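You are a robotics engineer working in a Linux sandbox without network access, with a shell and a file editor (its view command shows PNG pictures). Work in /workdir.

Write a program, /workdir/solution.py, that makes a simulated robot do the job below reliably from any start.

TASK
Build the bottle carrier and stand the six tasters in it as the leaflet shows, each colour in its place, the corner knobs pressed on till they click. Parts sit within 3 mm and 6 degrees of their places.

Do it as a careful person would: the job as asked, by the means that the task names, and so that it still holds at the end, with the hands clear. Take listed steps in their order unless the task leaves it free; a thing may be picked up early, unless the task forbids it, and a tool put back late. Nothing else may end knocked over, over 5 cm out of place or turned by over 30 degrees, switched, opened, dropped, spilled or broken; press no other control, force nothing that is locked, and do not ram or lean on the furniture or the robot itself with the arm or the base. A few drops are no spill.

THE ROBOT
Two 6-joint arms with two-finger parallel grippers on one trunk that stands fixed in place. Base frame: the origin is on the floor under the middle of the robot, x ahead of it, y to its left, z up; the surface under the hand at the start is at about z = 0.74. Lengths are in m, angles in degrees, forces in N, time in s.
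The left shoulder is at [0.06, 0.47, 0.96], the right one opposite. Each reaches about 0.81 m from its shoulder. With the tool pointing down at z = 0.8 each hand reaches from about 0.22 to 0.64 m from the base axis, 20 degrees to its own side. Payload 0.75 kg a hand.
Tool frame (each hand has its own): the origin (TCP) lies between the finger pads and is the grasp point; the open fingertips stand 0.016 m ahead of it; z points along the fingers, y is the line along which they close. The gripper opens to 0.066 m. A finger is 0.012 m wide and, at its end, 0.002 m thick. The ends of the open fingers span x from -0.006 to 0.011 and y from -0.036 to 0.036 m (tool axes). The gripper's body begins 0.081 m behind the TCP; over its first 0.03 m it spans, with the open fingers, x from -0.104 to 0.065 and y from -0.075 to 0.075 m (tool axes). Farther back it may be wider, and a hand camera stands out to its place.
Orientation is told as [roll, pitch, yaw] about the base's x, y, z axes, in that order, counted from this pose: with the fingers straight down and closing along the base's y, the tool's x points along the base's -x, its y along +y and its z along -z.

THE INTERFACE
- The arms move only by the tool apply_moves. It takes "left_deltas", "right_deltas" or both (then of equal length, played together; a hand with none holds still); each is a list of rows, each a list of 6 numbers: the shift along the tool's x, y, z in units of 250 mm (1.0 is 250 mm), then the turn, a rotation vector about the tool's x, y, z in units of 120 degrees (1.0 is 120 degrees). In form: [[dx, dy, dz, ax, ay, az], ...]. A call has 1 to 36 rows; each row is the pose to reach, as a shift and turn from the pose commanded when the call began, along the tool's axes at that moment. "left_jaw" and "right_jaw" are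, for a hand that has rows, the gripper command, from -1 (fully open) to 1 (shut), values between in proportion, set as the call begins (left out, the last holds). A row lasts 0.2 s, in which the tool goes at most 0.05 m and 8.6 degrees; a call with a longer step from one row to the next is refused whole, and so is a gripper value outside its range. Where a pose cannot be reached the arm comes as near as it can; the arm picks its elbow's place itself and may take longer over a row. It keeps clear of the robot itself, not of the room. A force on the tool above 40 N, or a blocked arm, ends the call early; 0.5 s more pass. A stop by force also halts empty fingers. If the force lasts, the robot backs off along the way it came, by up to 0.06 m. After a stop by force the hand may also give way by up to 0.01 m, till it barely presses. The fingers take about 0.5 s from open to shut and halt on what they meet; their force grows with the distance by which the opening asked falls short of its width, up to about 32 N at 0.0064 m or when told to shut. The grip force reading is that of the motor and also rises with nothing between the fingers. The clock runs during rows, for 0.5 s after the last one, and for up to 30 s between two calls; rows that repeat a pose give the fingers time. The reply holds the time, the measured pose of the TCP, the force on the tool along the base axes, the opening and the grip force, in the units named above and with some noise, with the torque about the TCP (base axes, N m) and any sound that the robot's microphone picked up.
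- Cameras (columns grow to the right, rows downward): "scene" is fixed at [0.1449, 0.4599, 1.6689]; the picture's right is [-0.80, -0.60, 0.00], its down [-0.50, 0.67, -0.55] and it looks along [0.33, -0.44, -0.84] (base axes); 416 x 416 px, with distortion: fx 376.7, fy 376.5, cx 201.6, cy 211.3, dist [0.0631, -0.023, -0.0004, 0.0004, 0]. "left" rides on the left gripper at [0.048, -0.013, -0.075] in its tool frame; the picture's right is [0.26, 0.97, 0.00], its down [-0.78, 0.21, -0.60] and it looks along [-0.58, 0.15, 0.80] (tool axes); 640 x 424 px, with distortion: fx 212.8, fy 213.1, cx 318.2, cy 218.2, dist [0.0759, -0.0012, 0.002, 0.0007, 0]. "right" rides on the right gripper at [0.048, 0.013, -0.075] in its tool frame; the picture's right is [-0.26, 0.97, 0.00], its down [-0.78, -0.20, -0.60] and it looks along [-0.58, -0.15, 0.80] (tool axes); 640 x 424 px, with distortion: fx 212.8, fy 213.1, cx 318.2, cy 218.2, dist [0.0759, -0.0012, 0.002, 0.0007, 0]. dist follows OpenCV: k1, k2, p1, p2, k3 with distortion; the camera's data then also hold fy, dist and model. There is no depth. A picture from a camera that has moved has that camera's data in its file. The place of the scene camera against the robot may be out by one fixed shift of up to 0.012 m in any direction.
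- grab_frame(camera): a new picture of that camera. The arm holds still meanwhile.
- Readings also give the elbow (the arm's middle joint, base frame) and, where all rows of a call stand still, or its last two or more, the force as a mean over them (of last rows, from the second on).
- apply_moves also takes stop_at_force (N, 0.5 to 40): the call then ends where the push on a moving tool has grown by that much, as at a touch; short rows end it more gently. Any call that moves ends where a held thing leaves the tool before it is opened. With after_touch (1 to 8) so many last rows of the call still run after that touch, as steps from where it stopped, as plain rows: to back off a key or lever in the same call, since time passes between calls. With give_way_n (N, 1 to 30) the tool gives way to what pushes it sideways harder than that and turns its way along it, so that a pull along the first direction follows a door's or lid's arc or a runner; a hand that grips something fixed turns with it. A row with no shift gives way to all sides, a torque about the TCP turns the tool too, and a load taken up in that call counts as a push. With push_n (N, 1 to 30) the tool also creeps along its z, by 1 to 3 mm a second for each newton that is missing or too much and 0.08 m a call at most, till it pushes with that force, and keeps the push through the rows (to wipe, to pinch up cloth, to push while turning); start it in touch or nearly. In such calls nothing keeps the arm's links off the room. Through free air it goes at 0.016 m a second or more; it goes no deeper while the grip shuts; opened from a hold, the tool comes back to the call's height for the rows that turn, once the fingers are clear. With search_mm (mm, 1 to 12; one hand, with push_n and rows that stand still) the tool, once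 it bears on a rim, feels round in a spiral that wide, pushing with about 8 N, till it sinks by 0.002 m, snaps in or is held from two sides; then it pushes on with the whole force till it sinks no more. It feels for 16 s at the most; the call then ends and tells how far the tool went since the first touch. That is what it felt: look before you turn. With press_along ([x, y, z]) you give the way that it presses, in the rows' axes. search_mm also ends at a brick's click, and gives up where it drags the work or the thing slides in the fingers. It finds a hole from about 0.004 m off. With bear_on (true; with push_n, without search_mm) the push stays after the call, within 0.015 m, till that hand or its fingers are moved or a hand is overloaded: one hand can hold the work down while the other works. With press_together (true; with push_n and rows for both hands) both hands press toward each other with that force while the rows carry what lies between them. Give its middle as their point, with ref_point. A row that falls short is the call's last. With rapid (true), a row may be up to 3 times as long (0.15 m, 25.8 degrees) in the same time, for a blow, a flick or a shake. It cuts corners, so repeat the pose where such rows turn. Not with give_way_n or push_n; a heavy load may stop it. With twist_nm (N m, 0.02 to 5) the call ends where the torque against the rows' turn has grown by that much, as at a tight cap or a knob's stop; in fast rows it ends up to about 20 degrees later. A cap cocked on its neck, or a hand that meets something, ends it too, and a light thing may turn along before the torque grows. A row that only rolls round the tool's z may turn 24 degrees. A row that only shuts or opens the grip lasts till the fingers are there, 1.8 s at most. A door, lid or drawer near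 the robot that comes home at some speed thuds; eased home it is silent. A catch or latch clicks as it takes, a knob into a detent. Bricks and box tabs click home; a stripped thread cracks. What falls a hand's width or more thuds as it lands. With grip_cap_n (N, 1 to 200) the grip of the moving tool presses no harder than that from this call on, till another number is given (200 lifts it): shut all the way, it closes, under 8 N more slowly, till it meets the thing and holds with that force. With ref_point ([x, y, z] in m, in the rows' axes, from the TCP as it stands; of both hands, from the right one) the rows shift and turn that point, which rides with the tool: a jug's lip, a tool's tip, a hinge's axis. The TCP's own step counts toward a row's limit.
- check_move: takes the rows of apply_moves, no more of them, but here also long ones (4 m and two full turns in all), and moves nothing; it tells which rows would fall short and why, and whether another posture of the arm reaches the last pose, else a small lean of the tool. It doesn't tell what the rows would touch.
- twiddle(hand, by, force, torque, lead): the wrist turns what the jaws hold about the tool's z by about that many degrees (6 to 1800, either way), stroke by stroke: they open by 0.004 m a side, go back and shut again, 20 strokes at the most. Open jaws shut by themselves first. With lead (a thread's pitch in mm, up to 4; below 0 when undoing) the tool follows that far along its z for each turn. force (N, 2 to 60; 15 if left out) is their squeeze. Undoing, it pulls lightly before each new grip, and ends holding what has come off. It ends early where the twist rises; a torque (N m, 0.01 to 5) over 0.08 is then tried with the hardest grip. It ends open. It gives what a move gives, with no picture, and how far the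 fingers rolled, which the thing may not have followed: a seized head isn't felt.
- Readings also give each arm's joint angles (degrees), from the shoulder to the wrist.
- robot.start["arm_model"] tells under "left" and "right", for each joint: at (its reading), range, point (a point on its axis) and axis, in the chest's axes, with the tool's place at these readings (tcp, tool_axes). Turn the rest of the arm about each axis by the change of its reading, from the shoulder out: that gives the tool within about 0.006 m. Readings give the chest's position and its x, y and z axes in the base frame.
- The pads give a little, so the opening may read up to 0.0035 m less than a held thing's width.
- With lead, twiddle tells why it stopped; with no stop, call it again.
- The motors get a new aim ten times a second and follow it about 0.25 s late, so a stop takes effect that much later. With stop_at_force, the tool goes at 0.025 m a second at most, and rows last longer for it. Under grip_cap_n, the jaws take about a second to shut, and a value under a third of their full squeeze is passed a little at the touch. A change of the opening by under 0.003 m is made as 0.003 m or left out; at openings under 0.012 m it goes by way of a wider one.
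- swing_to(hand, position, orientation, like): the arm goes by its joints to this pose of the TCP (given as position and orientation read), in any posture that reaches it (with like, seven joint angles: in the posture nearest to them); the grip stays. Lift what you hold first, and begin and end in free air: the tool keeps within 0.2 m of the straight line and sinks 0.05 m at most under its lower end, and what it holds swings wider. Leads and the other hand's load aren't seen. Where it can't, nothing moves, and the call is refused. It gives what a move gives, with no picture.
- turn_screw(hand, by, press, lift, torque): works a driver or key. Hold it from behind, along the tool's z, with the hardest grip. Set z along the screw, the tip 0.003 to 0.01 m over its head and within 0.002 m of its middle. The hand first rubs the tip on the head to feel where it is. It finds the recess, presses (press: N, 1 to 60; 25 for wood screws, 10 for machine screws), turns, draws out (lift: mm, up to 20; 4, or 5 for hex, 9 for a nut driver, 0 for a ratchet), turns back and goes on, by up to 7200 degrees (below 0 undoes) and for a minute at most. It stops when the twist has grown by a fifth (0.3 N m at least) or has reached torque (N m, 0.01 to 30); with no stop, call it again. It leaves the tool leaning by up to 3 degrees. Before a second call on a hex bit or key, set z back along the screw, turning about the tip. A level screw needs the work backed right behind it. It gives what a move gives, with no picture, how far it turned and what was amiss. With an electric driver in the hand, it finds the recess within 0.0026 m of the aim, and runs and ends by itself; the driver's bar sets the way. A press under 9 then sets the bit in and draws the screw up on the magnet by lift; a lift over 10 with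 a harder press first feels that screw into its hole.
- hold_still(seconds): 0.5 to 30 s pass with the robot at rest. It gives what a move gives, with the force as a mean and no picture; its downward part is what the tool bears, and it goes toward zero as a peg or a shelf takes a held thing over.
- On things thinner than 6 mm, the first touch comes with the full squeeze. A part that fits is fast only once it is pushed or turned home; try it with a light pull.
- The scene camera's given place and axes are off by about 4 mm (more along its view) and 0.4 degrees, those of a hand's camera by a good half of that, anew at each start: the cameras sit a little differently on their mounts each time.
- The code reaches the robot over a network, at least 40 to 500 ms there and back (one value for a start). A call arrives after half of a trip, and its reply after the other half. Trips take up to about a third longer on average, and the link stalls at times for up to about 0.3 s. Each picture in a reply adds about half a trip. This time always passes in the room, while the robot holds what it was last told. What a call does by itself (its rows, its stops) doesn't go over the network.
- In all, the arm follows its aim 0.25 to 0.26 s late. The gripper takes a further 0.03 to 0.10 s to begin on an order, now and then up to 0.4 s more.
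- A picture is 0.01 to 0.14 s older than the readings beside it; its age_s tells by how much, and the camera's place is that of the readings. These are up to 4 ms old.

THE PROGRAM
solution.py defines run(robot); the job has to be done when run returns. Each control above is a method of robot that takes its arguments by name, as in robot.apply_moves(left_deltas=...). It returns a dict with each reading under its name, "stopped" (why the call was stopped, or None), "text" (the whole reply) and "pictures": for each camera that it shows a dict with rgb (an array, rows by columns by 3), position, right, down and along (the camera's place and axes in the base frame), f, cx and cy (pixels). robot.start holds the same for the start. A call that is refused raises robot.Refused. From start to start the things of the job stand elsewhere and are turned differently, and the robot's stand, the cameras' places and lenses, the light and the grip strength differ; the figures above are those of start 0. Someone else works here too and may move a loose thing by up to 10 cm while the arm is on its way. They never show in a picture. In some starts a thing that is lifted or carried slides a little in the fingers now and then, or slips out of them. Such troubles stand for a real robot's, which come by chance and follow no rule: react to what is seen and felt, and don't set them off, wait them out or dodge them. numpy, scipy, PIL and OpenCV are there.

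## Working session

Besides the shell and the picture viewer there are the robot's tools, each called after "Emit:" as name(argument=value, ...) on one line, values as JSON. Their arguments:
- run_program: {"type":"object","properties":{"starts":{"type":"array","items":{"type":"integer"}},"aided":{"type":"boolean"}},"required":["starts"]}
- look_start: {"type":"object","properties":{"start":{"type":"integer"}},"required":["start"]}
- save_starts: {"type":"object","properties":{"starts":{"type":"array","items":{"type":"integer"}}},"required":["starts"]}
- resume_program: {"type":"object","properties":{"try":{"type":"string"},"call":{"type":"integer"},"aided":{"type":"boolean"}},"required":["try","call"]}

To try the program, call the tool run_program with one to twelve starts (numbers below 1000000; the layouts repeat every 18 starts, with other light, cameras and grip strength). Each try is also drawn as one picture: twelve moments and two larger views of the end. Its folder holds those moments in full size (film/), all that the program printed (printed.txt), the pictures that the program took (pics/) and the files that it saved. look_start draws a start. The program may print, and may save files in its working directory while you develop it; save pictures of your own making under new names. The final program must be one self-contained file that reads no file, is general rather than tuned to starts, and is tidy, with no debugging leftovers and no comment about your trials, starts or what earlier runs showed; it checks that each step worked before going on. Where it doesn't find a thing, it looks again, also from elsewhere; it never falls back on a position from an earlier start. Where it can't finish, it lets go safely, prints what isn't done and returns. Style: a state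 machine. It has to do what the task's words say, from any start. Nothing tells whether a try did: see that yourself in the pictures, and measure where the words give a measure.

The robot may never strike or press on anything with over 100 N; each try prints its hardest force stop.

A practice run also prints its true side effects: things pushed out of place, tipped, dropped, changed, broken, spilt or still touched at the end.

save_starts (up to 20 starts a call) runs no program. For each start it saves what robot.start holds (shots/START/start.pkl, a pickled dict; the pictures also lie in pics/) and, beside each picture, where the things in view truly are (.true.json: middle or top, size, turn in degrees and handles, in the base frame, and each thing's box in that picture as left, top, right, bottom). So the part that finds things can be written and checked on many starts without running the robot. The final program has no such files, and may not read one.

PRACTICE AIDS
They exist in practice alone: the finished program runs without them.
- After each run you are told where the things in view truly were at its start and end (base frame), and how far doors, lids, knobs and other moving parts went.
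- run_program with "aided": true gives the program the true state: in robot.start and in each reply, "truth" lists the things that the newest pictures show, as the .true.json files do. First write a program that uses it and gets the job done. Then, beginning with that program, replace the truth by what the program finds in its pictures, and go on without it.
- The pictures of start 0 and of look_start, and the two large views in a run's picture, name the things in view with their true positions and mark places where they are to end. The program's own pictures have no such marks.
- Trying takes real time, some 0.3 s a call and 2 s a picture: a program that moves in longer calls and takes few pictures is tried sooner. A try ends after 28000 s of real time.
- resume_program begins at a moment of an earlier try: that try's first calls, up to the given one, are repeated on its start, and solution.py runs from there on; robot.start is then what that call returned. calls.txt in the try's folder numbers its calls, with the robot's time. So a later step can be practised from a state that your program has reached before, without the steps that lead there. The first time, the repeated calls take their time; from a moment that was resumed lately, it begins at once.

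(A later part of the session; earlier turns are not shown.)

```bash
cd /workdir/dev/src; cat 70_planning.py
```

```text
# ---------------------------------------------------------------- what is where, and how to handle it

Grip = namedtuple("Grip", "hold width cost")
Hold = namedtuple("Hold", "cost tool")
Leg = namedtuple("Leg", "cost thing arm grip start end place")
Fitting = namedtuple("Fitting", "rim lift tolerance")
Place = namedtuple("Place", "step name x y z yaw")
DRAG_OPENING = 0.044
ELBOW_ROOM = Lathe([(100, -100, 0), (100, 100, 0)])
# What goes where on the base's floor (mm and degrees), by the steps of the leaflet.
PLACES = ([Place(2, "end board", x, 0, 30, 90) for x in (-80.7, 80.7)]
          + [Place(step, "slat", 0, y, z, 0) for step, z in ((3, 15), (4, 45)) for y in (54.2, -54.2)]
          + [Place(5, "long divider", 0, 0, 22, 0)]
          + [Place(6, "short divider", x, 0, 22, 90) for x in (-26.25, 26.25)]
          + [Place(7, "knob", x, y, 68.5, 0) for x in (-83.5, 83.5) for y in (57, -57)]
          + [Place(step, f"{colour} bottle", side * x, side * 26.25, 48, 0) for step, side in ((8, 1), (9, -1))
             for x, colour in ((-52.5, "red"), (0, "yellow"), (52.5, "green"))])


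def seat_of(place):
    return shift(place.x * MM, place.y * MM, FLOOR + place.z * MM) @ turn(Z, place.yaw * DEG)


class Thing:
    """Something on the table; seat is its pose on its bearer, the rack or the base, if it has one."""

    def __init__(self, name, pose, bearer=None):
        self.name, self.shape = name, SHAPES[name]
        self.bearer, self.seat, self.place = bearer, pose, None

    @property
    def pose(self):
        return self.bearer.pose @ self.seat if self.bearer else self.seat

    def put(self, pose, bearer=None, place=None):
        self.bearer, self.seat, self.place = bearer, inverse(bearer.pose) @ pose if bearer else pose, place


def fitting_of(shape):
    """At what height a thing meets its place, from how far above that it is aimed, and how well."""
    if shape is KNOB:
        return Fitting(POST_TOP + PEG.half[Z], 6 * MM, spread((0.5, 0.5, 99), (2, 2, 99)))
    if shape is BOTTLE:
        return Fitting(POST_TOP, 15 * MM, spread((1, 1, 99), (2, 2, 99)))
    return Fitting(POST_TOP, 14 * MM, spread((0.45, 0.5, 99), (1.5, 1, 0.5 * MM / shape.half[X] / DEG)))


def grip_at(x, z, tilt, width, cost):
    """The pads at this point of a thing, closing along its y; x, z and width in mm, tilt in degrees."""
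    return Grip(shift(x * MM, 0, z * MM) @ turn(Y, tilt * DEG) @ DOWN @ inverse(PAD), width * MM, cost)


def grips_of(shape):
    if shape is KNOB:
        return [grip_at(0, 1.5, tilt, 28, 0) for tilt in range(-120, 121, 8)]
    if shape is BOTTLE:
        return ([grip_at(0, 41.5, tilt, 26.6, 0) for tilt in range(-56, 57, 8)]
                + [grip_at(0, 4, side * tilt, 44, 0) for tilt in range(48, 130, 9) for side in (-1, 1)])
    # Long boards are held off their middle, so that the camera sees one end, clear of any slot and above the rack's blocks.
    nearest, depth = {SLAT: (22, 13.5), LONG_DIVIDER: (37, 13.5)}.get(shape, (1, 13.5))
    return [grip_at(-nearest - more, shape.half[Z] / MM - depth, tilt, 2 * shape.half[Y] / MM,
                    (tilt / 12) ** 2 + (more / 20) ** 2) for more in (0, 10, 18) for tilt in (0, -6, 6, -12, 12, -20, 20)]


def levelled(pose):
    """A round thing's pose, turned about its axis so that its y is level."""
    axis = pose[:3, 2]
    return frame(position=pose[:3, 3]) @ turn(Z, np.arctan2(axis[Y], axis[X])) @ turn(Y, np.arccos(min(axis[Z], 1)))


def stances(shape, pose, leaning):
    """Poses in which the thing may be taken to be when it is gripped, and what each costs.

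    With leaning, a board may be pushed over a little in the rack, and a knob may be let go aslant to drop flat.
    """
    if isinstance(shape, Boxes):
        leans = span(12 * DEG * leaning, 2 * DEG)
        poses = pose @ shift(z=-shape.half[Z]) @ turn(X, leans) @ shift(z=shape.half[Z])
        return np.vstack([poses, poses @ turn(Z, np.pi)]), np.tile((leans / (3 * DEG)) ** 2, 2)
    if upright(pose):
        leans = np.repeat(span(30 * DEG * leaning, 30 * DEG), 24)
        yaws = np.arange(len(leans)) * 15 * DEG
        rise = shape.half[X] * np.abs(np.sin(leans)) + shape.half[Z] * (np.cos(leans) - 1)
        return frame(position=pose[:3, 3]) @ shift(z=rise) @ turn(Z, yaws) @ turn(Y, leans), 3.0 * (leans != 0)
    angles = span(20 * DEG, 10 * DEG)
    return levelled(pose) @ turn(Z, np.r_[angles, angles + np.pi]), np.tile((angles / (10 * DEG)) ** 2, 2)


def opening_for(grip):
    return grip.width + 13 * MM


class Scene:
    """The things on the table, and the room they leave to the hands."""

    def __init__(self):
        self.base, self.rack, self.tray = self.things = [Thing(name, None) for name in ("base", "rack", "tray")]
        self.things += [Thing(name, seat, self.rack) for name, seat in RACKED]
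        self.outline, self.failed = None, []

    def others(self, *but):
        return [(thing.shape, thing.pose) for thing in self.things if thing not in but]

    def set_free(self, thing, pose):
        """The thing stands by itself near the pose, at the height at which it touches what is under it."""
        height = hover(thing.shape, pose, [(slab.shape, slab.pose) for slab in self.things[:3]])
        thing.put(shift(z=-height) @ pose if abs(height) < 8 * MM else pose)

    def load_of(self, bearer):
        return [thing for thing in self.things if thing.bearer is bearer]

    def laden(self, bearer):
        """The bearer with all that is on it, as one shape."""
        return Group([(bearer.shape, np.eye(4))] + [(thing.shape, thing.seat) for thing in self.load_of(bearer)])

    @property
    def loose(self):
        """The parts that are not in their places."""
        return [thing for thing in self.things[3:] if not thing.place]

    @property
    def vacant(self):
        return [place for place in PLACES if all(thing.place != place for thing in self.things)]

    def lacking(self, shape):
        """How many parts of this shape aren't known to be anywhere."""
        return sum(SHAPES[place.name] is shape for place in PLACES) - sum(thing.shape is shape for thing in self.things)

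    @staticmethod
    def clearance(points, solids, most=0.03):
        flat = points.reshape(-1, 3)
        nearest = np.full(len(flat), most)
        low = np.flatnonzero(flat[:, Z] < OVERHEAD)
        for shape, pose in solids:
            near = low[np.linalg.norm(flat[low] - pose[:3, 3], axis=1) < shape.radius + most]
            nearest[near] = np.minimum(nearest[near], shape.clearance(carry(inverse(pose), flat[near])))
        return nearest.reshape(points.shape[:-1])

    def room(self, points, solids, farthest):
        """How far the points keep from the solids, the table, the robot, the leaflet and the things beyond the rack."""
        height = points[..., Z] - TABLE
        leaflet = max(0.63, farthest + 0.015) + 0.55 * height - points[..., X]
        aside = self.rack.pose[:3, X] * np.sign(self.rack.pose[Y, X])
        beyond = np.maximum(height - 0.12, RACK.half[X] + 0.015 - (points - self.rack.pose[:3, 3]) @ aside)
        robot = points[..., X] - 0.17 + np.maximum(height - 0.27, 0)
        return np.minimum.reduce([self.clearance(points, solids), height, robot, leaflet, beyond]).min(-1)

    def holds(self, arm, thing, pose, grips, place, leaning):
        """For each grip, the best way to have the thing in it at the pose, with a straight way up out of its place."""
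        fitting = fitting_of(thing.shape)
        straight = fitting.rim + fitting.lift + thing.shape.half[Z] + TABLE - pose[Z, 3] if place else 0.015
        poses, costs = stances(thing.shape, pose, leaning)
        solids, farthest = self.others(thing), carry(pose, thing.shape.skin)[:, X].max()
        holds = []
        for grip in grips:
            tools = poses @ grip.hold
            leeway = np.minimum(arm.leeway(tools), arm.leeway(shift(z=straight) @ tools))
            able = np.flatnonzero((leeway > 0) & (tools[:, Z, Z] < -np.cos((42 if place else 93) * DEG)))
            if not len(able):
                holds.append(Hold(np.inf, None))
                continue
            hand = hand_points(opening_for(grip))
            lifted = arm.raised(tools[able], np.array([[0], [0.008], [0.022], [0.04], [0.07]]))
            room = self.room(carry(lifted, hand), solids, farthest)
            room[0] = np.minimum(room[0], self.clearance(carry(lifted[0], hand), [(thing.shape, pose)]).min(-1))
            tilt, tight = np.arccos(np.minimum(-tools[able, 2, 2], 1)), room[1:].min(0)
            cost = (costs[able] + (tilt / ((22 if place else 35) * DEG)) ** 2
                    + 3 * np.maximum(1 - leeway[able] / (10 * DEG), 0) ** 2
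                    + 4 * np.maximum(1 - tight / (9 * MM), 0) ** 2)
            for tool in self.failed:
                cost += 6 * (np.abs(gap(tool, tools[able]) / spread(15, 20)).max(1) < 1)
            cost[(room[0] < 0.5 * MM) | (tight < 1.5 * MM)] = np.inf
            holds.append(Hold(cost.min(), tools[able[cost.argmin()]]))
        return holds

    def lookout(self, arm, pose, tools):
        """A tool pose from which the arm sees the side of a board, clear of the other hand at its tools; or None."""
        yaws, leans, aways = (grid.ravel() for grid in np.meshgrid(
            np.arange(0, 360, 10) * DEG, np.arange(36, 70, 6) * DEG, np.arange(0.13, 0.24, 0.02)))
        poses = shift(*pose[:2, 3], TABLE + POST_TOP) @ turn(Z, yaws) @ turn(Y, -leans) @ DOWN @ shift(z=-aways)
        leeway = arm.leeway(poses)
        cost = ((2.2 * np.cos(yaws - heading(pose))) ** 2 + ((leans - 48 * DEG) / (15 * DEG)) ** 2
                + (aways - 0.13) / 0.03 + np.maximum(1 - leeway / (15 * DEG), 0) ** 2)
        hand, other = hand_points(OPEN), [(HAND_BULK, tool) for tool in tools]
        for index in np.argsort(cost):
            points = carry(poses[index], hand)
            if leeway[index] > 3 * DEG and points[:, Z].min() > OVERHEAD - 0.01 and self.room(points, [], 0) > 0.01:
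                swept = carry(arm.tool(arm.way_to(poses[index])), hand)
                if min(shape.clearance(carry(inverse(tool), swept)).min() for shape, tool in other) > 0.035:
                    return poses[index]
        return None

    def floor(self, point):
        """The height of what a thing would stand on there, or None where it isn't safely level."""
        local = np.abs(carry(inverse(self.tray.pose), point[None])[0, :2])
        within = (TRAY.half[:2] - local).min()
        if within > 0.03:
            return TABLE + TRAY.half[Z]
        return TABLE if within < -0.03 and inside(self.outline, point) > 0.04 else None

    def rests(self, thing, near=(0.35, -0.05), keep_off=()):
        """Poses, well apart and near a point, in which a round thing can be set down with room about it."""
        shape, solids = thing.shape, self.others(thing, self.tray) + list(keep_off)
        grid = table_grid(0.015, 0.025, 0.3).reshape(-1, 3)
        room = np.minimum(self.clearance(grid, solids, 0.08), 0.65 - grid[:, X])
        merit = np.where(room > 0.035, room - 0.15 * np.linalg.norm(grid[:, :2] - near, axis=1), -np.inf)
        spots = []
        for point in grid[np.argsort(-merit)[:np.isfinite(merit).sum() * isinstance(shape, Lathe)]]:
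            if all(np.linalg.norm(point[:2] - spot[:2]) > 0.05 for spot in spots) and self.floor(point):
                spots.append(np.r_[point[:2], self.floor(point)])
        poses = [frame(position=spot + shape.half[Z] * UP) for spot in spots[:16]]
        if shape is BOTTLE and not upright(thing.pose):
            for spot, yaw in product(spots[:5], np.arange(8) * 45 * DEG):
                pose = frame(position=spot + shape.half[X] * UP) @ turn(Z, yaw) @ turn(Y, np.pi / 2)
                points = carry(pose, shape.skin)
                if (self.clearance(points, solids).min() > 0.015 and points[:, X].max() < 0.63
                        and self.floor(spot - 0.02 * pose[:3, Z]) == spot[Z]
                        and self.clearance(points + MM * UP, [(TRAY, self.tray.pose)]).min() > 0):
                    poses.append(pose)
        return poses

    def route(self, arms, thing, goals, rests=(), held=None):
        """The first leg of the cheapest way to one of the goals, through rests if need be; None if there is none.

        Each goal is a pose with the place that it fills, if any; held is the grip in which the first arm has the thing.
        """
        grips = [held] * bool(held) + grips_of(thing.shape)
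        stops = [(pose, None) for pose in (thing.pose, *rests)] + goals
        leaning = [thing.bearer is self.rack] + [thing.shape is KNOB and not place for _, place in stops[1:]]
        holds = [[self.holds(arm, thing, pose, grips, place, lean) for arm in arms]
                 for (pose, place), lean in zip(stops, leaning)]
        costs = np.array([[[hold.cost for hold in row] for row in rows] for rows in holds])
        if held:
            costs[0], costs[0, 0, 0], holds[0][0][0] = np.inf, 0, Hold(0, arms[0].tool())
        legs = costs[:, None] + costs[None] + [grip.cost for grip in grips] + 2.5
        if thing.shape is BOTTLE:
            lying = np.array([not upright(pose) for pose, _ in stops])
            by_cap = np.array([grip.width < 0.03 for grip in grips])
            legs += 8 * (lying[:, None] | lying)[:, :, None, None] * by_cap
        to_go = np.where(np.arange(len(stops)) > len(rests), 0, np.inf)
        for _ in range(2):
            to_go = np.minimum(to_go, (legs.min((2, 3)) + to_go).min(1))
        totals = legs[0, 1:] + to_go[1:, None, None]
        if np.isinf(totals.min(initial=np.inf)):
            return None
        end, arm, grip = np.unravel_index(totals.argmin(), totals.shape)
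        start, finish = (holds[i][arm][grip].tool @ inverse(grips[grip].hold) for i in (0, end + 1))
        return Leg(totals.min(), thing, arms[arm], grips[grip], start, finish, stops[end + 1][1])

    def way_aside(self, arms, things, keep_off):
        """A leg that takes the first of the things that can be moved away from the given solids."""
        for thing in things:
            leg = self.route(arms, thing, [(pose, None) for pose in self.rests(thing, (0.45, -0.4), keep_off)])
            if leg:
                return leg
        return None

    def goals_for(self, thing):
        """Where the thing may go in the leaflet's present step."""
        return [(self.base.pose @ seat_of(place), place) for place in self.vacant
                if place.step == self.vacant[0].step and place.name == thing.name]

    def next_leg(self, arms):
        """The easiest move toward a place of the leaflet's present step, or one that makes room for such a move."""
        wanted = [thing for thing in self.loose if self.goals_for(thing)]
        for staged, most in ((False, 6), (True, np.inf)):
            legs = [self.route(arms, thing, self.goals_for(thing), self.rests(thing) if staged else ())
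                    for thing in wanted]
            legs = [leg for leg in legs if leg and leg.cost < most]
            if legs:
                return min(legs, key=lambda leg: leg.cost)
        for thing in wanted:
            near = [other for other in self.loose if other is not thing and distance(other.pose, thing.pose) < 0.13]
            leg = self.way_aside(arms, sorted(near, key=lambda other: distance(other.pose, thing.pose)),
                                 [(ELBOW_ROOM, frame(position=other.pose[:3, 3])) for other in wanted])
            if leg:
                return leg
        raise Trouble(f"there is no way to bring a {self.vacant[0].name} to its place")

    def base_path(self, left, right):
        """Poses along which to draw the base to where both arms can work on it, and the things in its way."""
        here = np.array([*self.base.pose[:2, 3], heading(self.base.pose)])
        goals = np.array([here, *product(np.arange(0.3, 0.56, 0.01), np.arange(-0.1, 0.3, 0.01),
                                         here[2] + span(90 * DEG, 7.5 * DEG))])
        poses = on_table(*goals.T)[:, None]
        hands = poses @ shift(*np.array([(-80.7, 0), (80.7, 0), (0, -54.2), (0, 54.2)]).T * MM, 0.136) @ DOWN
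        posts = (poses @ POSTS)[..., :3, 3]
        way = np.linalg.norm((goals - here) * [1, 1, 0.15], axis=1)
        cost = (np.maximum(np.linalg.norm(left.stretch(hands), axis=-1).max(1) - REACH + 0.012, 0) / 0.003
                + np.maximum(np.linalg.norm(posts - right.shoulder, axis=-1).max(1) - 0.6, 0) / 0.025
                + np.maximum(0.022 - inside(self.outline, posts).min(1), 0) / 0.001 + way / 0.15 + 1.5 * (way > 0))
        rim = BASE.skin[BASE.skin[:, Z] < 0.1 * MM][::2] + 5 * MM * UP
        slabs = [(RACK, self.rack.pose), (TRAY, self.tray.pose)]
        loose = [thing for thing in self.things if isinstance(thing.shape, Lathe) and not thing.bearer]
        least = min(0.004, self.clearance(carry(self.base.pose, rim), slabs).min() - MM)
        best = np.inf, self.base.pose[None], []
        for index in np.argsort(cost):
            if cost[index] > best[0]:
                break
            path = on_table(*np.linspace(here, goals[index], 13).T)
            points = carry(path, rim)
            fixed = self.clearance(points, slabs).min(-1)
            total = cost[index] + max(0.012 - fixed[-1], 0) / 0.002
            if fixed.min() > least and total < best[0]:
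                rooms = [self.clearance(points + 0.01 * UP, [(thing.shape, thing.pose)]).min(-1) for thing in loose]
                blocking = [thing for thing, room in zip(loose, rooms) if room[-1] < 0.028 or room.min() < 0.004]
                if total + 4 * len(blocking) < best[0]:
                    best = total + 4 * len(blocking), path if index else path[:1], blocking
        return best[1:]

    def drag_hold(self, arms, path):
        """The arm, and its tool's pose on the base, that are best for drawing the base along the path by a post."""
        grips = np.array([post @ turn(Z, quarter * np.pi / 2) @ grip_at(0, 58, tilt, 20, 0).hold
                          for post, quarter, tilt in product(POSTS, range(4), range(-40, 41, 10))])
        tools = path[:, None] @ grips
        tools = np.vstack([tools, shift(z=0.035) @ tools[[0, -1]]])
        room = self.room(carry(tools, hand_points(DRAG_OPENING)), self.others(self.base), 0.6).min(0)
        cost = (np.arccos(np.minimum(-grips[:, 2, 2], 1)) / (25 * DEG)) ** 2 + np.where(room < 4 * MM, np.inf, 0)
        leeway = np.array([arm.leeway(tools).min(0) for arm in arms])
        cost = np.where(leeway > 0, cost + np.maximum(1 - leeway / (12 * DEG), 0) ** 2, np.inf)
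        if np.isinf(cost.min()):
            raise Trouble("no hand can take the base by a post")
        arm, grip = np.unravel_index(cost.argmin(), cost.shape)
        return arms[arm], grips[grip]
```

```bash
cd /workdir/dev/src; cat 80_job.py
```

```text
# ---------------------------------------------------------------- the job

# Points of the table to look at, as (x, y, yaw of the hand in degrees).
SURVEY = {"left": [(0.35, 0.33, 0), (0.56, 0.33, 0), (0.48, 0.36, -90), (0.50, 0.14, -90), (0.55, 0.10, -10),
                   (0.34, 0.10, -10)],
          "right": [(0.31, -0.32, 0), (0.47, -0.32, 0), (0.62, -0.32, 0), (0.56, -0.37, 90), (0.38, -0.37, 70),
                    (0.47, -0.20, 90), (0.56, -0.06, 100), (0.61, -0.14, 10), (0.46, -0.10, 10), (0.31, -0.10, 10),
                    (0.40, -0.12, -80)]}
# Views of the base that exercise the wrist, as (distance, yaw from outward, lean, sway), the last three in degrees.
GAUGING = [(0.20, 0, 0, 0), (0.16, 75, 0, 15), (0.17, 145, 10, 0), (0.14, 20, 30, -15), (0.16, -75, 0, -15),
           (0.14, -130, 10, 10)]
# Slanting views, which show how high a part sits.
CHECKING = [(0.13, 30, 25, -25), (0.13, -30, 25, 25)]
MOST_TROUBLES, MOST_LEGS = 14, 70


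class Job:
    """The state machine: each state is a method that returns the next one."""

    def __init__(self, robot):
        self.left, self.right = self.arms = [Arm(robot, "left"), Arm(robot, "right")]
        self.calibration, self.scene = Calibration(self.arms), Scene()
        self.views, self.surveys, self.drags, self.legs, self.troubles = {}, 0, 0, 0, 0
        self.base_placed = False
        self.leg = self.goal = self.offset = self.in_hand = self.attempts = self.watcher = None

    def step(self, state):
        try:
            return state()
        except Exception as trouble:
            print(f"{state.__name__}: {trouble}")
            self.troubles += 1
            if state == self.finish:
                return None
            return self.recover if self.troubles < MOST_TROUBLES else self.finish

    # ---- looking

    def park(self, arm):
        if distance(arm.tool(), arm.parking) > 0.02:
            arm.travel(arm.parking)

    def other(self, arm):
        return self.left if arm is self.right else self.right

    def use(self, arm):
        """Takes the other arm out of the way."""
        self.watcher = None
        self.park(self.other(arm))
        return arm

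    def pictures(self, arm, poses):
        shots = []
        for pose in poses:
            if pose is not None:
                self.use(arm).travel(pose)
                shots.append(arm.picture())
        return shots

    def look_round(self, arm, point, views):
        outward = np.arctan2(*(point - arm.shoulder)[1::-1])
        return self.pictures(arm, [arm.viewpoint(point, away, outward + yaw * DEG, lean * DEG, sway * DEG)
                                   for away, yaw, lean, sway in views])

    def gauge(self, arm, shots=()):
        """Calibrates the arm on the base, with some close views and the given pictures."""
        calibration, earlier = self.calibration, list(self.calibration.sightings)
        close = self.look_round(arm, calibration.base[:3, 3] + 0.03 * UP, GAUGING)
        for shot in close:
            found = fit_base_loosely(shot, [calibration.base])
            if found.score > 0.75 and found.count > 150 and upright(found.pose):
                calibration.see_base(shot, found)
                calibration.update()
        calibration.sightings = list(earlier)
        for shot in [*close, *shots]:
            found = fit(BASE, calibration.base, [shot], spread(4, 1), (5, 3, 2, 2))
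            if found.score > 0.75 and found.count > 150:
                calibration.see_base(shot, found)
        calibration.update()
        self.scene.base.put(calibration.base)
        if len(calibration.sightings) < len(earlier) + 2:
            raise Trouble(f"the {arm.side} camera doesn't show the base clearly")
        return close

    def find_carrier(self, shots):
        """Corrects the base's pose by pictures in which it shows with what is in it."""
        scene, base = self.scene, self.scene.base
        others = scene.others(base, *scene.load_of(base), self.thing if self.holding else None)
        if self.holding:
            others.append((self.thing.shape, shots[-1].tool @ self.in_hand))
        found = refit(scene.laden(base), base.pose, shots, spread((8, 8, 0.7), (0.2, 0.2, 3)), others, 0.65)
        if found.score < (0.42 if distance(found.pose, base.pose) < 1.5 * MM and self.holding else 0.5):
            raise Trouble("the base isn't where it was")
        base.put(found.pose)
        return found

    def find_again(self, thing, shots):
        """Corrects the pose of a thing that should be about where it was."""
        scene, doubt = self.scene, spread((6, 6, 2 if upright(thing.pose) else 6), (3, 3, 0.01))
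        if thing.bearer is scene.rack:
            scene.rack.put(refit(scene.laden(scene.rack), scene.rack.pose, shots, spread((8, 8, 1), (0.3, 0.3, 2))).pose)
            doubt = spread((3, 0.7, 0.4), (2, 0.3, 0.7))
        elif thing.bearer is scene.base:
            doubt = spread(2, (2, 2, 2 if isinstance(thing.shape, Boxes) else 0.01))
        found = refit(thing.shape, thing.pose, shots, doubt, scene.others(thing), 0.6)
        if found.score < 0.45 or found.count < 20:
            raise Trouble(f"the {thing.name} isn't where it was")
        thing.put(found.pose, thing.bearer, thing.place)
        return found

    def find_slab(self, slab, shots, seek):
        """Finds the rack or the tray; once known, it counts as moved only where the pictures clearly say so."""
        if slab.pose is None:
            found = seek()
            if found.score < 0.55:
                raise Trouble(f"the {slab.name} doesn't show")
        else:
            shape = self.scene.laden(slab)
            found = fit(shape, slab.pose, clearest(shots, shape, slab.pose, 6), spread((3, 3, 1), 0.3))
            elsewhere = seek() if found.score < 0.55 else found
            if elsewhere.score > max(found.score + 0.2, 0.6) and distance(elsewhere.pose, slab.pose) < 0.13:
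                found = elsewhere
        slab.put(found.pose)

    def find_in_hand(self, shots, margin):
        found = fit_held(self.thing.shape, self.in_hand, shots, self.scene.others(self.thing), margin)
        self.in_hand = found.pose
        return found

    def side_view(self):
        """A picture of the watching arm, set right by the carrier in it; none if that doesn't show clearly."""
        scene, base, tool = self.scene, self.scene.base, self.arm.tool()
        shot = self.watcher.picture()
        shot.screens = [(HAND_BULK, tool)]
        others = scene.others(base, *scene.load_of(base), self.thing) + [(self.thing.shape, tool @ self.in_hand)]
        found = refit(scene.laden(base), base.pose, [shot], spread(3, 0.7), others)
        shot.correction = base.pose @ inverse(found.pose)
        self.side_score = found.score, gap(base.pose, found.pose)
        return [shot] * bool(found.score > 0.5)

    def observe(self, margin=0.12):
        """Looks at the held thing and at the carrier under it; tells whether the thing has moved in the fingers."""
        shots, before = [self.arm.picture()], self.in_hand
        self.find_carrier(shots)
        if self.watcher:
            shots += self.side_view()
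        self.find_in_hand(shots, margin if len(shots) == 1 else 0.03)
        ends = np.array([[-1, 0, -1], [1, 0, -1]]) * self.thing.shape.half
        return np.linalg.norm(carry(self.in_hand, ends) - carry(before, ends), axis=1).max() > 2.5 * MM

    # ---- the thing being moved, and its place

    @property
    def thing(self):
        return self.leg.thing

    @property
    def arm(self):
        return self.leg.arm

    @property
    def holding(self):
        return self.in_hand is not None

    @property
    def fitting(self):
        return fitting_of(self.thing.shape)

    @property
    def foot(self):
        """The middle of the held thing's underside, in the tool frame."""
        return self.in_hand @ shift(z=-self.thing.shape.half[Z])

    @property
    def entry(self):
        """The held thing's pose as it meets the mouth of its place."""
        above = self.fitting.rim + self.thing.shape.half[Z] - self.goal[Z, 3]
        return self.scene.base.pose @ self.goal @ shift(z=above) @ self.offset

    @property
    def inspection(self):
        """A tool pose near the entry at which the held thing shows against the plain floor of the base."""
        aside = 0.022 if isinstance(self.thing.shape, Boxes) else 0
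        return self.arm.raised(self.entry @ shift(aside) @ inverse(self.in_hand), self.fitting.lift + 8 * MM)

    def height_over(self, pose):
        """How much higher than at the pose the two ends of the held thing's underside are."""
        half = self.thing.shape.half
        ends = np.array([[-half[X], 0, -half[Z]], [half[X], 0, -half[Z]]])
        return carry(inverse(pose) @ self.arm.tool() @ self.in_hand, ends)[:, Z] + half[Z]

    def follow_leg(self, leg):
        self.leg, self.legs = leg, self.legs + 1
        self.goal = inverse(self.scene.base.pose) @ leg.end
        self.attempts, self.offset = 0, np.eye(4)

    def try_again(self, complaint):
        """Counts a failed attempt, and shifts the next one a little in case the pictures mislead."""
        self.attempts += 1
        if self.attempts > 10:
            raise Trouble(complaint)
        self.offset = shift(*CHANCE.uniform(-1, 1, 2) * min(self.attempts - 1, 4) * 0.3 * MM)
        return self.inspect

    def grasp(self):
        """Shuts the fingers, and tells whether the thing is between them."""
        return max(self.leg.grip.width - 4 * MM, 1.5 * MM) < self.arm.jaws(0) < self.leg.grip.width + 2 * MM

    def let_go(self):
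        self.in_hand, self.arm.load = None, []
        self.arm.jaws(opening_for(self.leg.grip))

    def withdraw(self, arm):
        """Lifts the empty hand clear of everything and opens it."""
        arm.follow(arm.way_up(arm.tool(), 0.012), learn=False)
        arm.jaws(OPEN)

    # ---- states: getting ready

    def start(self):
        for arm in self.arms:
            arm.swing(arm.solve(arm.parking))
        return self.survey

    def survey(self):
        """Takes pictures of the whole table, from other places each time."""
        for arm in self.arms:
            spots = SURVEY[arm.side] + CHANCE.uniform(-1, 1, (len(SURVEY[arm.side]), 3)) * (0.03, 0.03, 30) * bool(self.surveys)
            self.views[arm] = self.pictures(arm, [arm.viewpoint(np.array([x, y, TABLE]), 0.25, yaw * DEG)
                                                  for x, y, yaw in spots])
        self.surveys += 1
        return self.take_stock if self.scene.load_of(self.scene.base) else self.calibrate

    def calibrate(self):
        """Finds the bare base, and lets both arms learn their errors on it."""
        calibration, shots = self.calibration, self.views[self.left]
        for arm in self.arms:
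            if arm not in calibration.fingers:
                calibration.see_fingers(self.views[arm])
        base = find_base(shots)
        for guess in slab_guesses(shots, BASE, ("base",)):
            if base is None:
                base = find_base(self.look_round(self.left, guess[:3, 3], GAUGING[::3]))
        if base is None:
            raise Trouble("the base doesn't show")
        calibration.new_spot(base)
        for arm in self.arms:
            self.views[arm] += self.gauge(arm, self.views[arm])
        self.base_placed = False
        return self.take_stock

    def take_stock(self):
        """Finds all the things in the pictures of the last survey."""
        scene, left, right = self.scene, self.views[self.left], self.views[self.right]
        scene.outline = table_outline(left + right)
        self.find_slab(scene.rack, left, lambda: find_rack(left, scene.laden(scene.rack)))
        self.find_slab(scene.tray, right, lambda: find_tray(right, [(RACK, scene.rack.pose), (BASE, scene.base.pose)]))
        if scene.load_of(scene.base):
            self.find_carrier(self.look_round(self.left, scene.base.pose[:3, 3] + 0.04 * UP, GAUGING[:2]))
        for thing in [thing for thing in scene.loose if isinstance(thing.shape, Lathe)]:
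            views = open_views(left + right, thing.shape, thing.pose, scene.others(thing, scene.tray), 4)
            found = fit(thing.shape, thing.pose, views, spread(3, (3, 3, 0.01)), others=scene.others(thing))
            if found.score < 0.55 or thing.shape is BOTTLE and colour_of(found.pose, views) != thing.name:
                scene.things.remove(thing)
        for bottle in find_bottles(right, scene.others(), scene.lacking(BOTTLE)):
            scene.things.append(Thing(colour_of(bottle.pose, right), bottle.pose))
        for knob in find_knobs(right, scene.others(), scene.outline, scene.lacking(KNOB)):
            scene.things.append(Thing("knob", knob.pose))
        for thing in scene.loose:
            if not thing.bearer:
                scene.set_free(thing, thing.pose)
        if sorted(thing.name for thing in scene.loose) != sorted(place.name for place in scene.vacant):
            raise Trouble("some parts don't show")
        return self.choose

    def place_base(self):
        """Draws the base by a post to where both arms can work on it; first takes things out of its way."""
        scene = self.scene
        path, blocking = scene.base_path(self.left, self.right)
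        leg = scene.way_aside(self.arms, blocking, [(BASE, pose) for pose in path[::3]])
        if leg:
            self.follow_leg(leg)
            return self.pick
        if len(path) == 1 or self.drags > 3:
            if (scene.base.pose[:3, 3] - self.right.shoulder) @ scene.base.pose[:3, Y] < 0:
                scene.base.put(scene.base.pose @ turn(Z, np.pi))
            self.base_placed = True
            return self.choose
        arm, hold = scene.drag_hold(self.arms, path)
        self.use(arm).jaws(DRAG_OPENING)
        arm.travel(shift(z=0.035) @ scene.base.pose @ hold)
        self.find_carrier([arm.picture()])
        arm.line(scene.base.pose @ hold, pace=0.01)
        if not 0.016 < arm.jaws(0) < 0.022:
            raise Trouble("the fingers missed the base's post")
        self.drags += 1
        arm.follow(arm.solve(path @ hold))
        self.calibration.new_spot(arm.tool() @ inverse(hold))
        arm.jaws(DRAG_OPENING)
        self.withdraw(arm)
        for arm in self.arms[::-1]:
            self.gauge(arm)
        return self.place_base

    # ---- states: moving one thing

    def choose(self):
        """Picks the next thing, where it goes and how it gets there."""
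        if not self.scene.vacant or self.legs > MOST_LEGS:
            return self.finish
        if not self.base_placed:
            return self.place_base
        self.follow_leg(self.scene.next_leg(self.arms))
        return self.pick

    def pick(self):
        arm, thing, grip = self.use(self.arm), self.thing, self.leg.grip
        hold = inverse(thing.pose) @ self.leg.start @ grip.hold
        arm.jaws(opening_for(grip))
        arm.travel(arm.raised(thing.pose @ hold, 0.07))
        shots = [arm.picture()]
        self.find_again(thing, shots)
        arm.line(arm.raised(thing.pose @ hold, 0.028))
        shots.append(arm.picture())
        self.find_again(thing, shots[1:])
        self.find_again(thing, shots)
        if thing.shape is BOTTLE and colour_of(thing.pose, shots) not in (thing.name, None):
            raise Trouble(f"this is no {thing.name}")
        self.scene.failed.append(thing.pose @ hold)
        for higher in (0, 2.5 * MM) if thing.bearer is self.scene.rack else (0,):
            arm.settle(shift(z=higher) @ thing.pose @ hold, 1.2 * MM)
            if self.grasp():
                break
            arm.jaws(opening_for(grip))
        else:
            raise Trouble(f"the fingers missed the {thing.name}")
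        self.scene.failed.pop()
        self.in_hand = between_pads(inverse(arm.tool()) @ thing.pose @ hold @ inverse(grip.hold))
        arm.load, arm.clicked = [carry(self.in_hand, thing.shape.skin)], False
        thing.put(thing.pose)
        arm.line(arm.raised(arm.tool(), 0.02), pace=0.01)
        return self.bring if self.leg.place else self.set_down

    def set_down(self):
        """Sets the thing down on a free spot."""
        arm, thing, end = self.arm, self.thing, self.leg.end
        arm.travel(arm.raised(end @ inverse(self.in_hand), 0.025))
        self.find_in_hand([arm.picture()], 0.03)
        arm.line(shift(z=-1.5 * MM) @ end @ inverse(self.in_hand), pace=0.005, learn=False)
        self.let_go()
        thing.put(on_table(*end[:2, 3]) @ shift(z=self.scene.floor(end[:3, 3]) - TABLE + KNOB.half[Z])
                  if thing.shape is KNOB else end)
        self.withdraw(arm)
        self.find_again(thing, self.look_round(arm, thing.pose[:3, 3], GAUGING[3:4]))
        self.scene.set_free(thing, thing.pose)
        return self.choose

    def bring(self):
        """Carries the thing to above its place; the other arm comes to watch a board from the side."""
        self.use(self.arm).travel(self.inspection)
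        if isinstance(self.thing.shape, Boxes):
            goal = self.scene.base.pose @ self.goal
            tools = [self.inspection, shift(z=0.04) @ self.inspection, goal @ inverse(self.in_hand)]
            lookout = self.scene.lookout(self.other(self.arm), goal, tools)
            if lookout is not None:
                self.watcher = self.other(self.arm)
                self.watcher.travel(lookout)
        return self.inspect

    def inspect(self):
        """Measures how the thing sits in the fingers."""
        arm = self.arm
        if distance(arm.tool(), self.inspection) > 6 * MM:
            arm.line(shift(z=self.inspection[Z, 3] - arm.tool()[Z, 3]) @ arm.tool(), learn=False)
            arm.line(self.inspection)
        self.observe(-1)
        return self.aim

    def aim(self):
        arm, fitting = self.arm, self.fitting
        for _ in range(4):
            arm.take_aim(self.entry @ inverse(self.in_hand), self.foot, fitting.tolerance, fitting.lift)
            if self.observe():
                return self.try_again(f"the {self.thing.name} keeps moving in the fingers")
            if arm.poised(self.entry @ inverse(self.in_hand), self.foot, 1.7 * fitting.tolerance):
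                break
        return self.dip

    def dip(self):
        """Sets the thing into the mouth of its place, and makes sure that no end sits up on the rim."""
        arm = self.arm
        arm.dip(self.height_over(self.entry).mean() + 10 * MM, self.foot)
        self.observe(0.06)
        entered = self.height_over(self.entry).max() < -3 * MM
        if entered and self.thing.shape is not KNOB:
            arm.line(self.entry @ shift(z=-22 * MM) @ inverse(self.in_hand), pace=0.004, learn=False)
            self.observe()
            entered = self.height_over(self.entry).max() < -12 * MM
        return self.lower if entered else self.try_again(f"the {self.thing.name} doesn't enter its place")

    def lower(self):
        """Lets the thing down till it stands on its seat; eases it up and down again where it catches."""
        arm, proud = self.arm, 2 * MM * (self.thing.shape is KNOB)
        for _ in range(4):
            goal = self.scene.base.pose @ self.goal
            for beyond in (1.5 * MM, 3.5 * MM):
                arm.line(shift(z=-beyond) @ goal @ inverse(self.in_hand), pace=0.004, learn=False)
                if self.height_over(goal).mean() < proud + 0.3 * MM:
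                    break
            self.observe(0.2)
            if self.height_over(goal).mean() < proud + 2 * MM:
                break
            arm.line(shift(z=self.height_over(goal).mean() + 6 * MM) @ goal @ inverse(self.in_hand), learn=False)
            self.observe(0.2)
        self.let_go()
        self.thing.put(self.scene.base.pose @ self.goal, self.scene.base, self.leg.place)
        return self.press if self.thing.shape is KNOB else self.check

    def press(self):
        """Presses the knob with the shut fingertips, harder and harder till it clicks."""
        arm, knob = self.arm, self.thing
        tip = shift((4.75 - 3 * np.sign(arm.tool()[Z, X]) * (abs(arm.tool()[Z, X]) > 0.1)) * MM, 0, 15.5 * MM)
        for _ in range(3):
            if arm.clicked:
                break
            arm.line(shift(z=knob.pose[Z, 3] + 0.018 - (arm.tool() @ tip)[Z, 3]) @ arm.tool(), pace=0.01, learn=False)
            arm.jaws(0)
            self.find_carrier([arm.picture()])
            touch = frame(arm.tool()[:3, :3], knob.pose[:3, 3] + 0.009 * UP) @ inverse(tip)
            arm.settle(shift(z=5 * MM) @ touch, 1.5 * MM)
            arm.line(shift(z=-1.5 * MM) @ touch, pace=0.004, learn=False)
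            joints = arm.joints
            for force in range(10, 31, 4):
                arm.press(joints, -force * UP, tip)
                if arm.clicked or distance(arm.tool() @ tip, touch @ tip) > 9 * MM:
                    break
            arm.press(joints, 0 * UP, tip)
        if not arm.clicked:
            print("a knob didn't click")
        return self.check

    def check(self):
        """Looks whether the thing sits where it belongs; if not, it counts as loose again."""
        arm, thing, base = self.arm, self.thing, self.scene.base
        self.withdraw(arm)
        shots = self.look_round(arm, thing.pose[:3, 3], CHECKING)
        self.find_carrier(shots)
        self.find_again(thing, shots)
        miss = gap(self.goal, thing.seat)
        if np.linalg.norm(miss[:3]) < 3.5 * MM and np.linalg.norm(miss[3:]) < 5 * DEG or arm.clicked:
            thing.put(base.pose @ self.goal, base, thing.place)
        else:
            thing.put(thing.pose)
        return self.choose

    # ---- states: after trouble, and at the end

    def recover(self):
        """Gets the hands clear; goes on with a thing that is still held, or else looks at everything anew."""
        if self.holding and not self.grasp():
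            self.let_go()
        if self.holding:
            return self.reroute
        for arm in self.arms:
            arm.jaws(min(arm.opening + 10 * MM, OPEN))
            self.withdraw(arm)
            arm.swing(arm.joints)
        if self.leg and self.thing in self.scene.loose and isinstance(self.thing.shape, Lathe):
            self.scene.things.remove(self.thing)
        return self.survey

    def reroute(self):
        """Plans anew for the held thing, as it now sits in the fingers."""
        arm, thing, scene = self.arm, self.thing, self.scene
        arm.follow(arm.way_up(arm.tool(), 0.012), learn=False)
        shots = self.look_round(arm, scene.base.pose[:3, 3] + 0.04 * UP, GAUGING[:1])
        self.find_in_hand(shots, 0.03)
        self.find_carrier(shots)
        thing.put(arm.tool() @ self.in_hand)
        rests = scene.rests(thing)
        goals = self.base_placed and scene.goals_for(thing) or [(pose, None) for pose in rests]
        leg = scene.route(sorted(self.arms, key=lambda other: other is not arm), thing, goals, rests,
                          Grip(inverse(self.in_hand), self.leg.grip.width, 0))
        if leg is None:
            raise Trouble(f"there is no way on with the {thing.name}")
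        self.follow_leg(leg._replace(start=self.leg.start))
        return self.bring if leg.place else self.set_down

    def finish(self):
        for arm in self.arms:
            self.park(arm)
        for place in self.scene.vacant:
            print(f"not done: the {place.name} of step {place.step}")
        return None


def run(robot):
    job = Job(robot)
    state = job.start
    while state:
        state = job.step(state)
```

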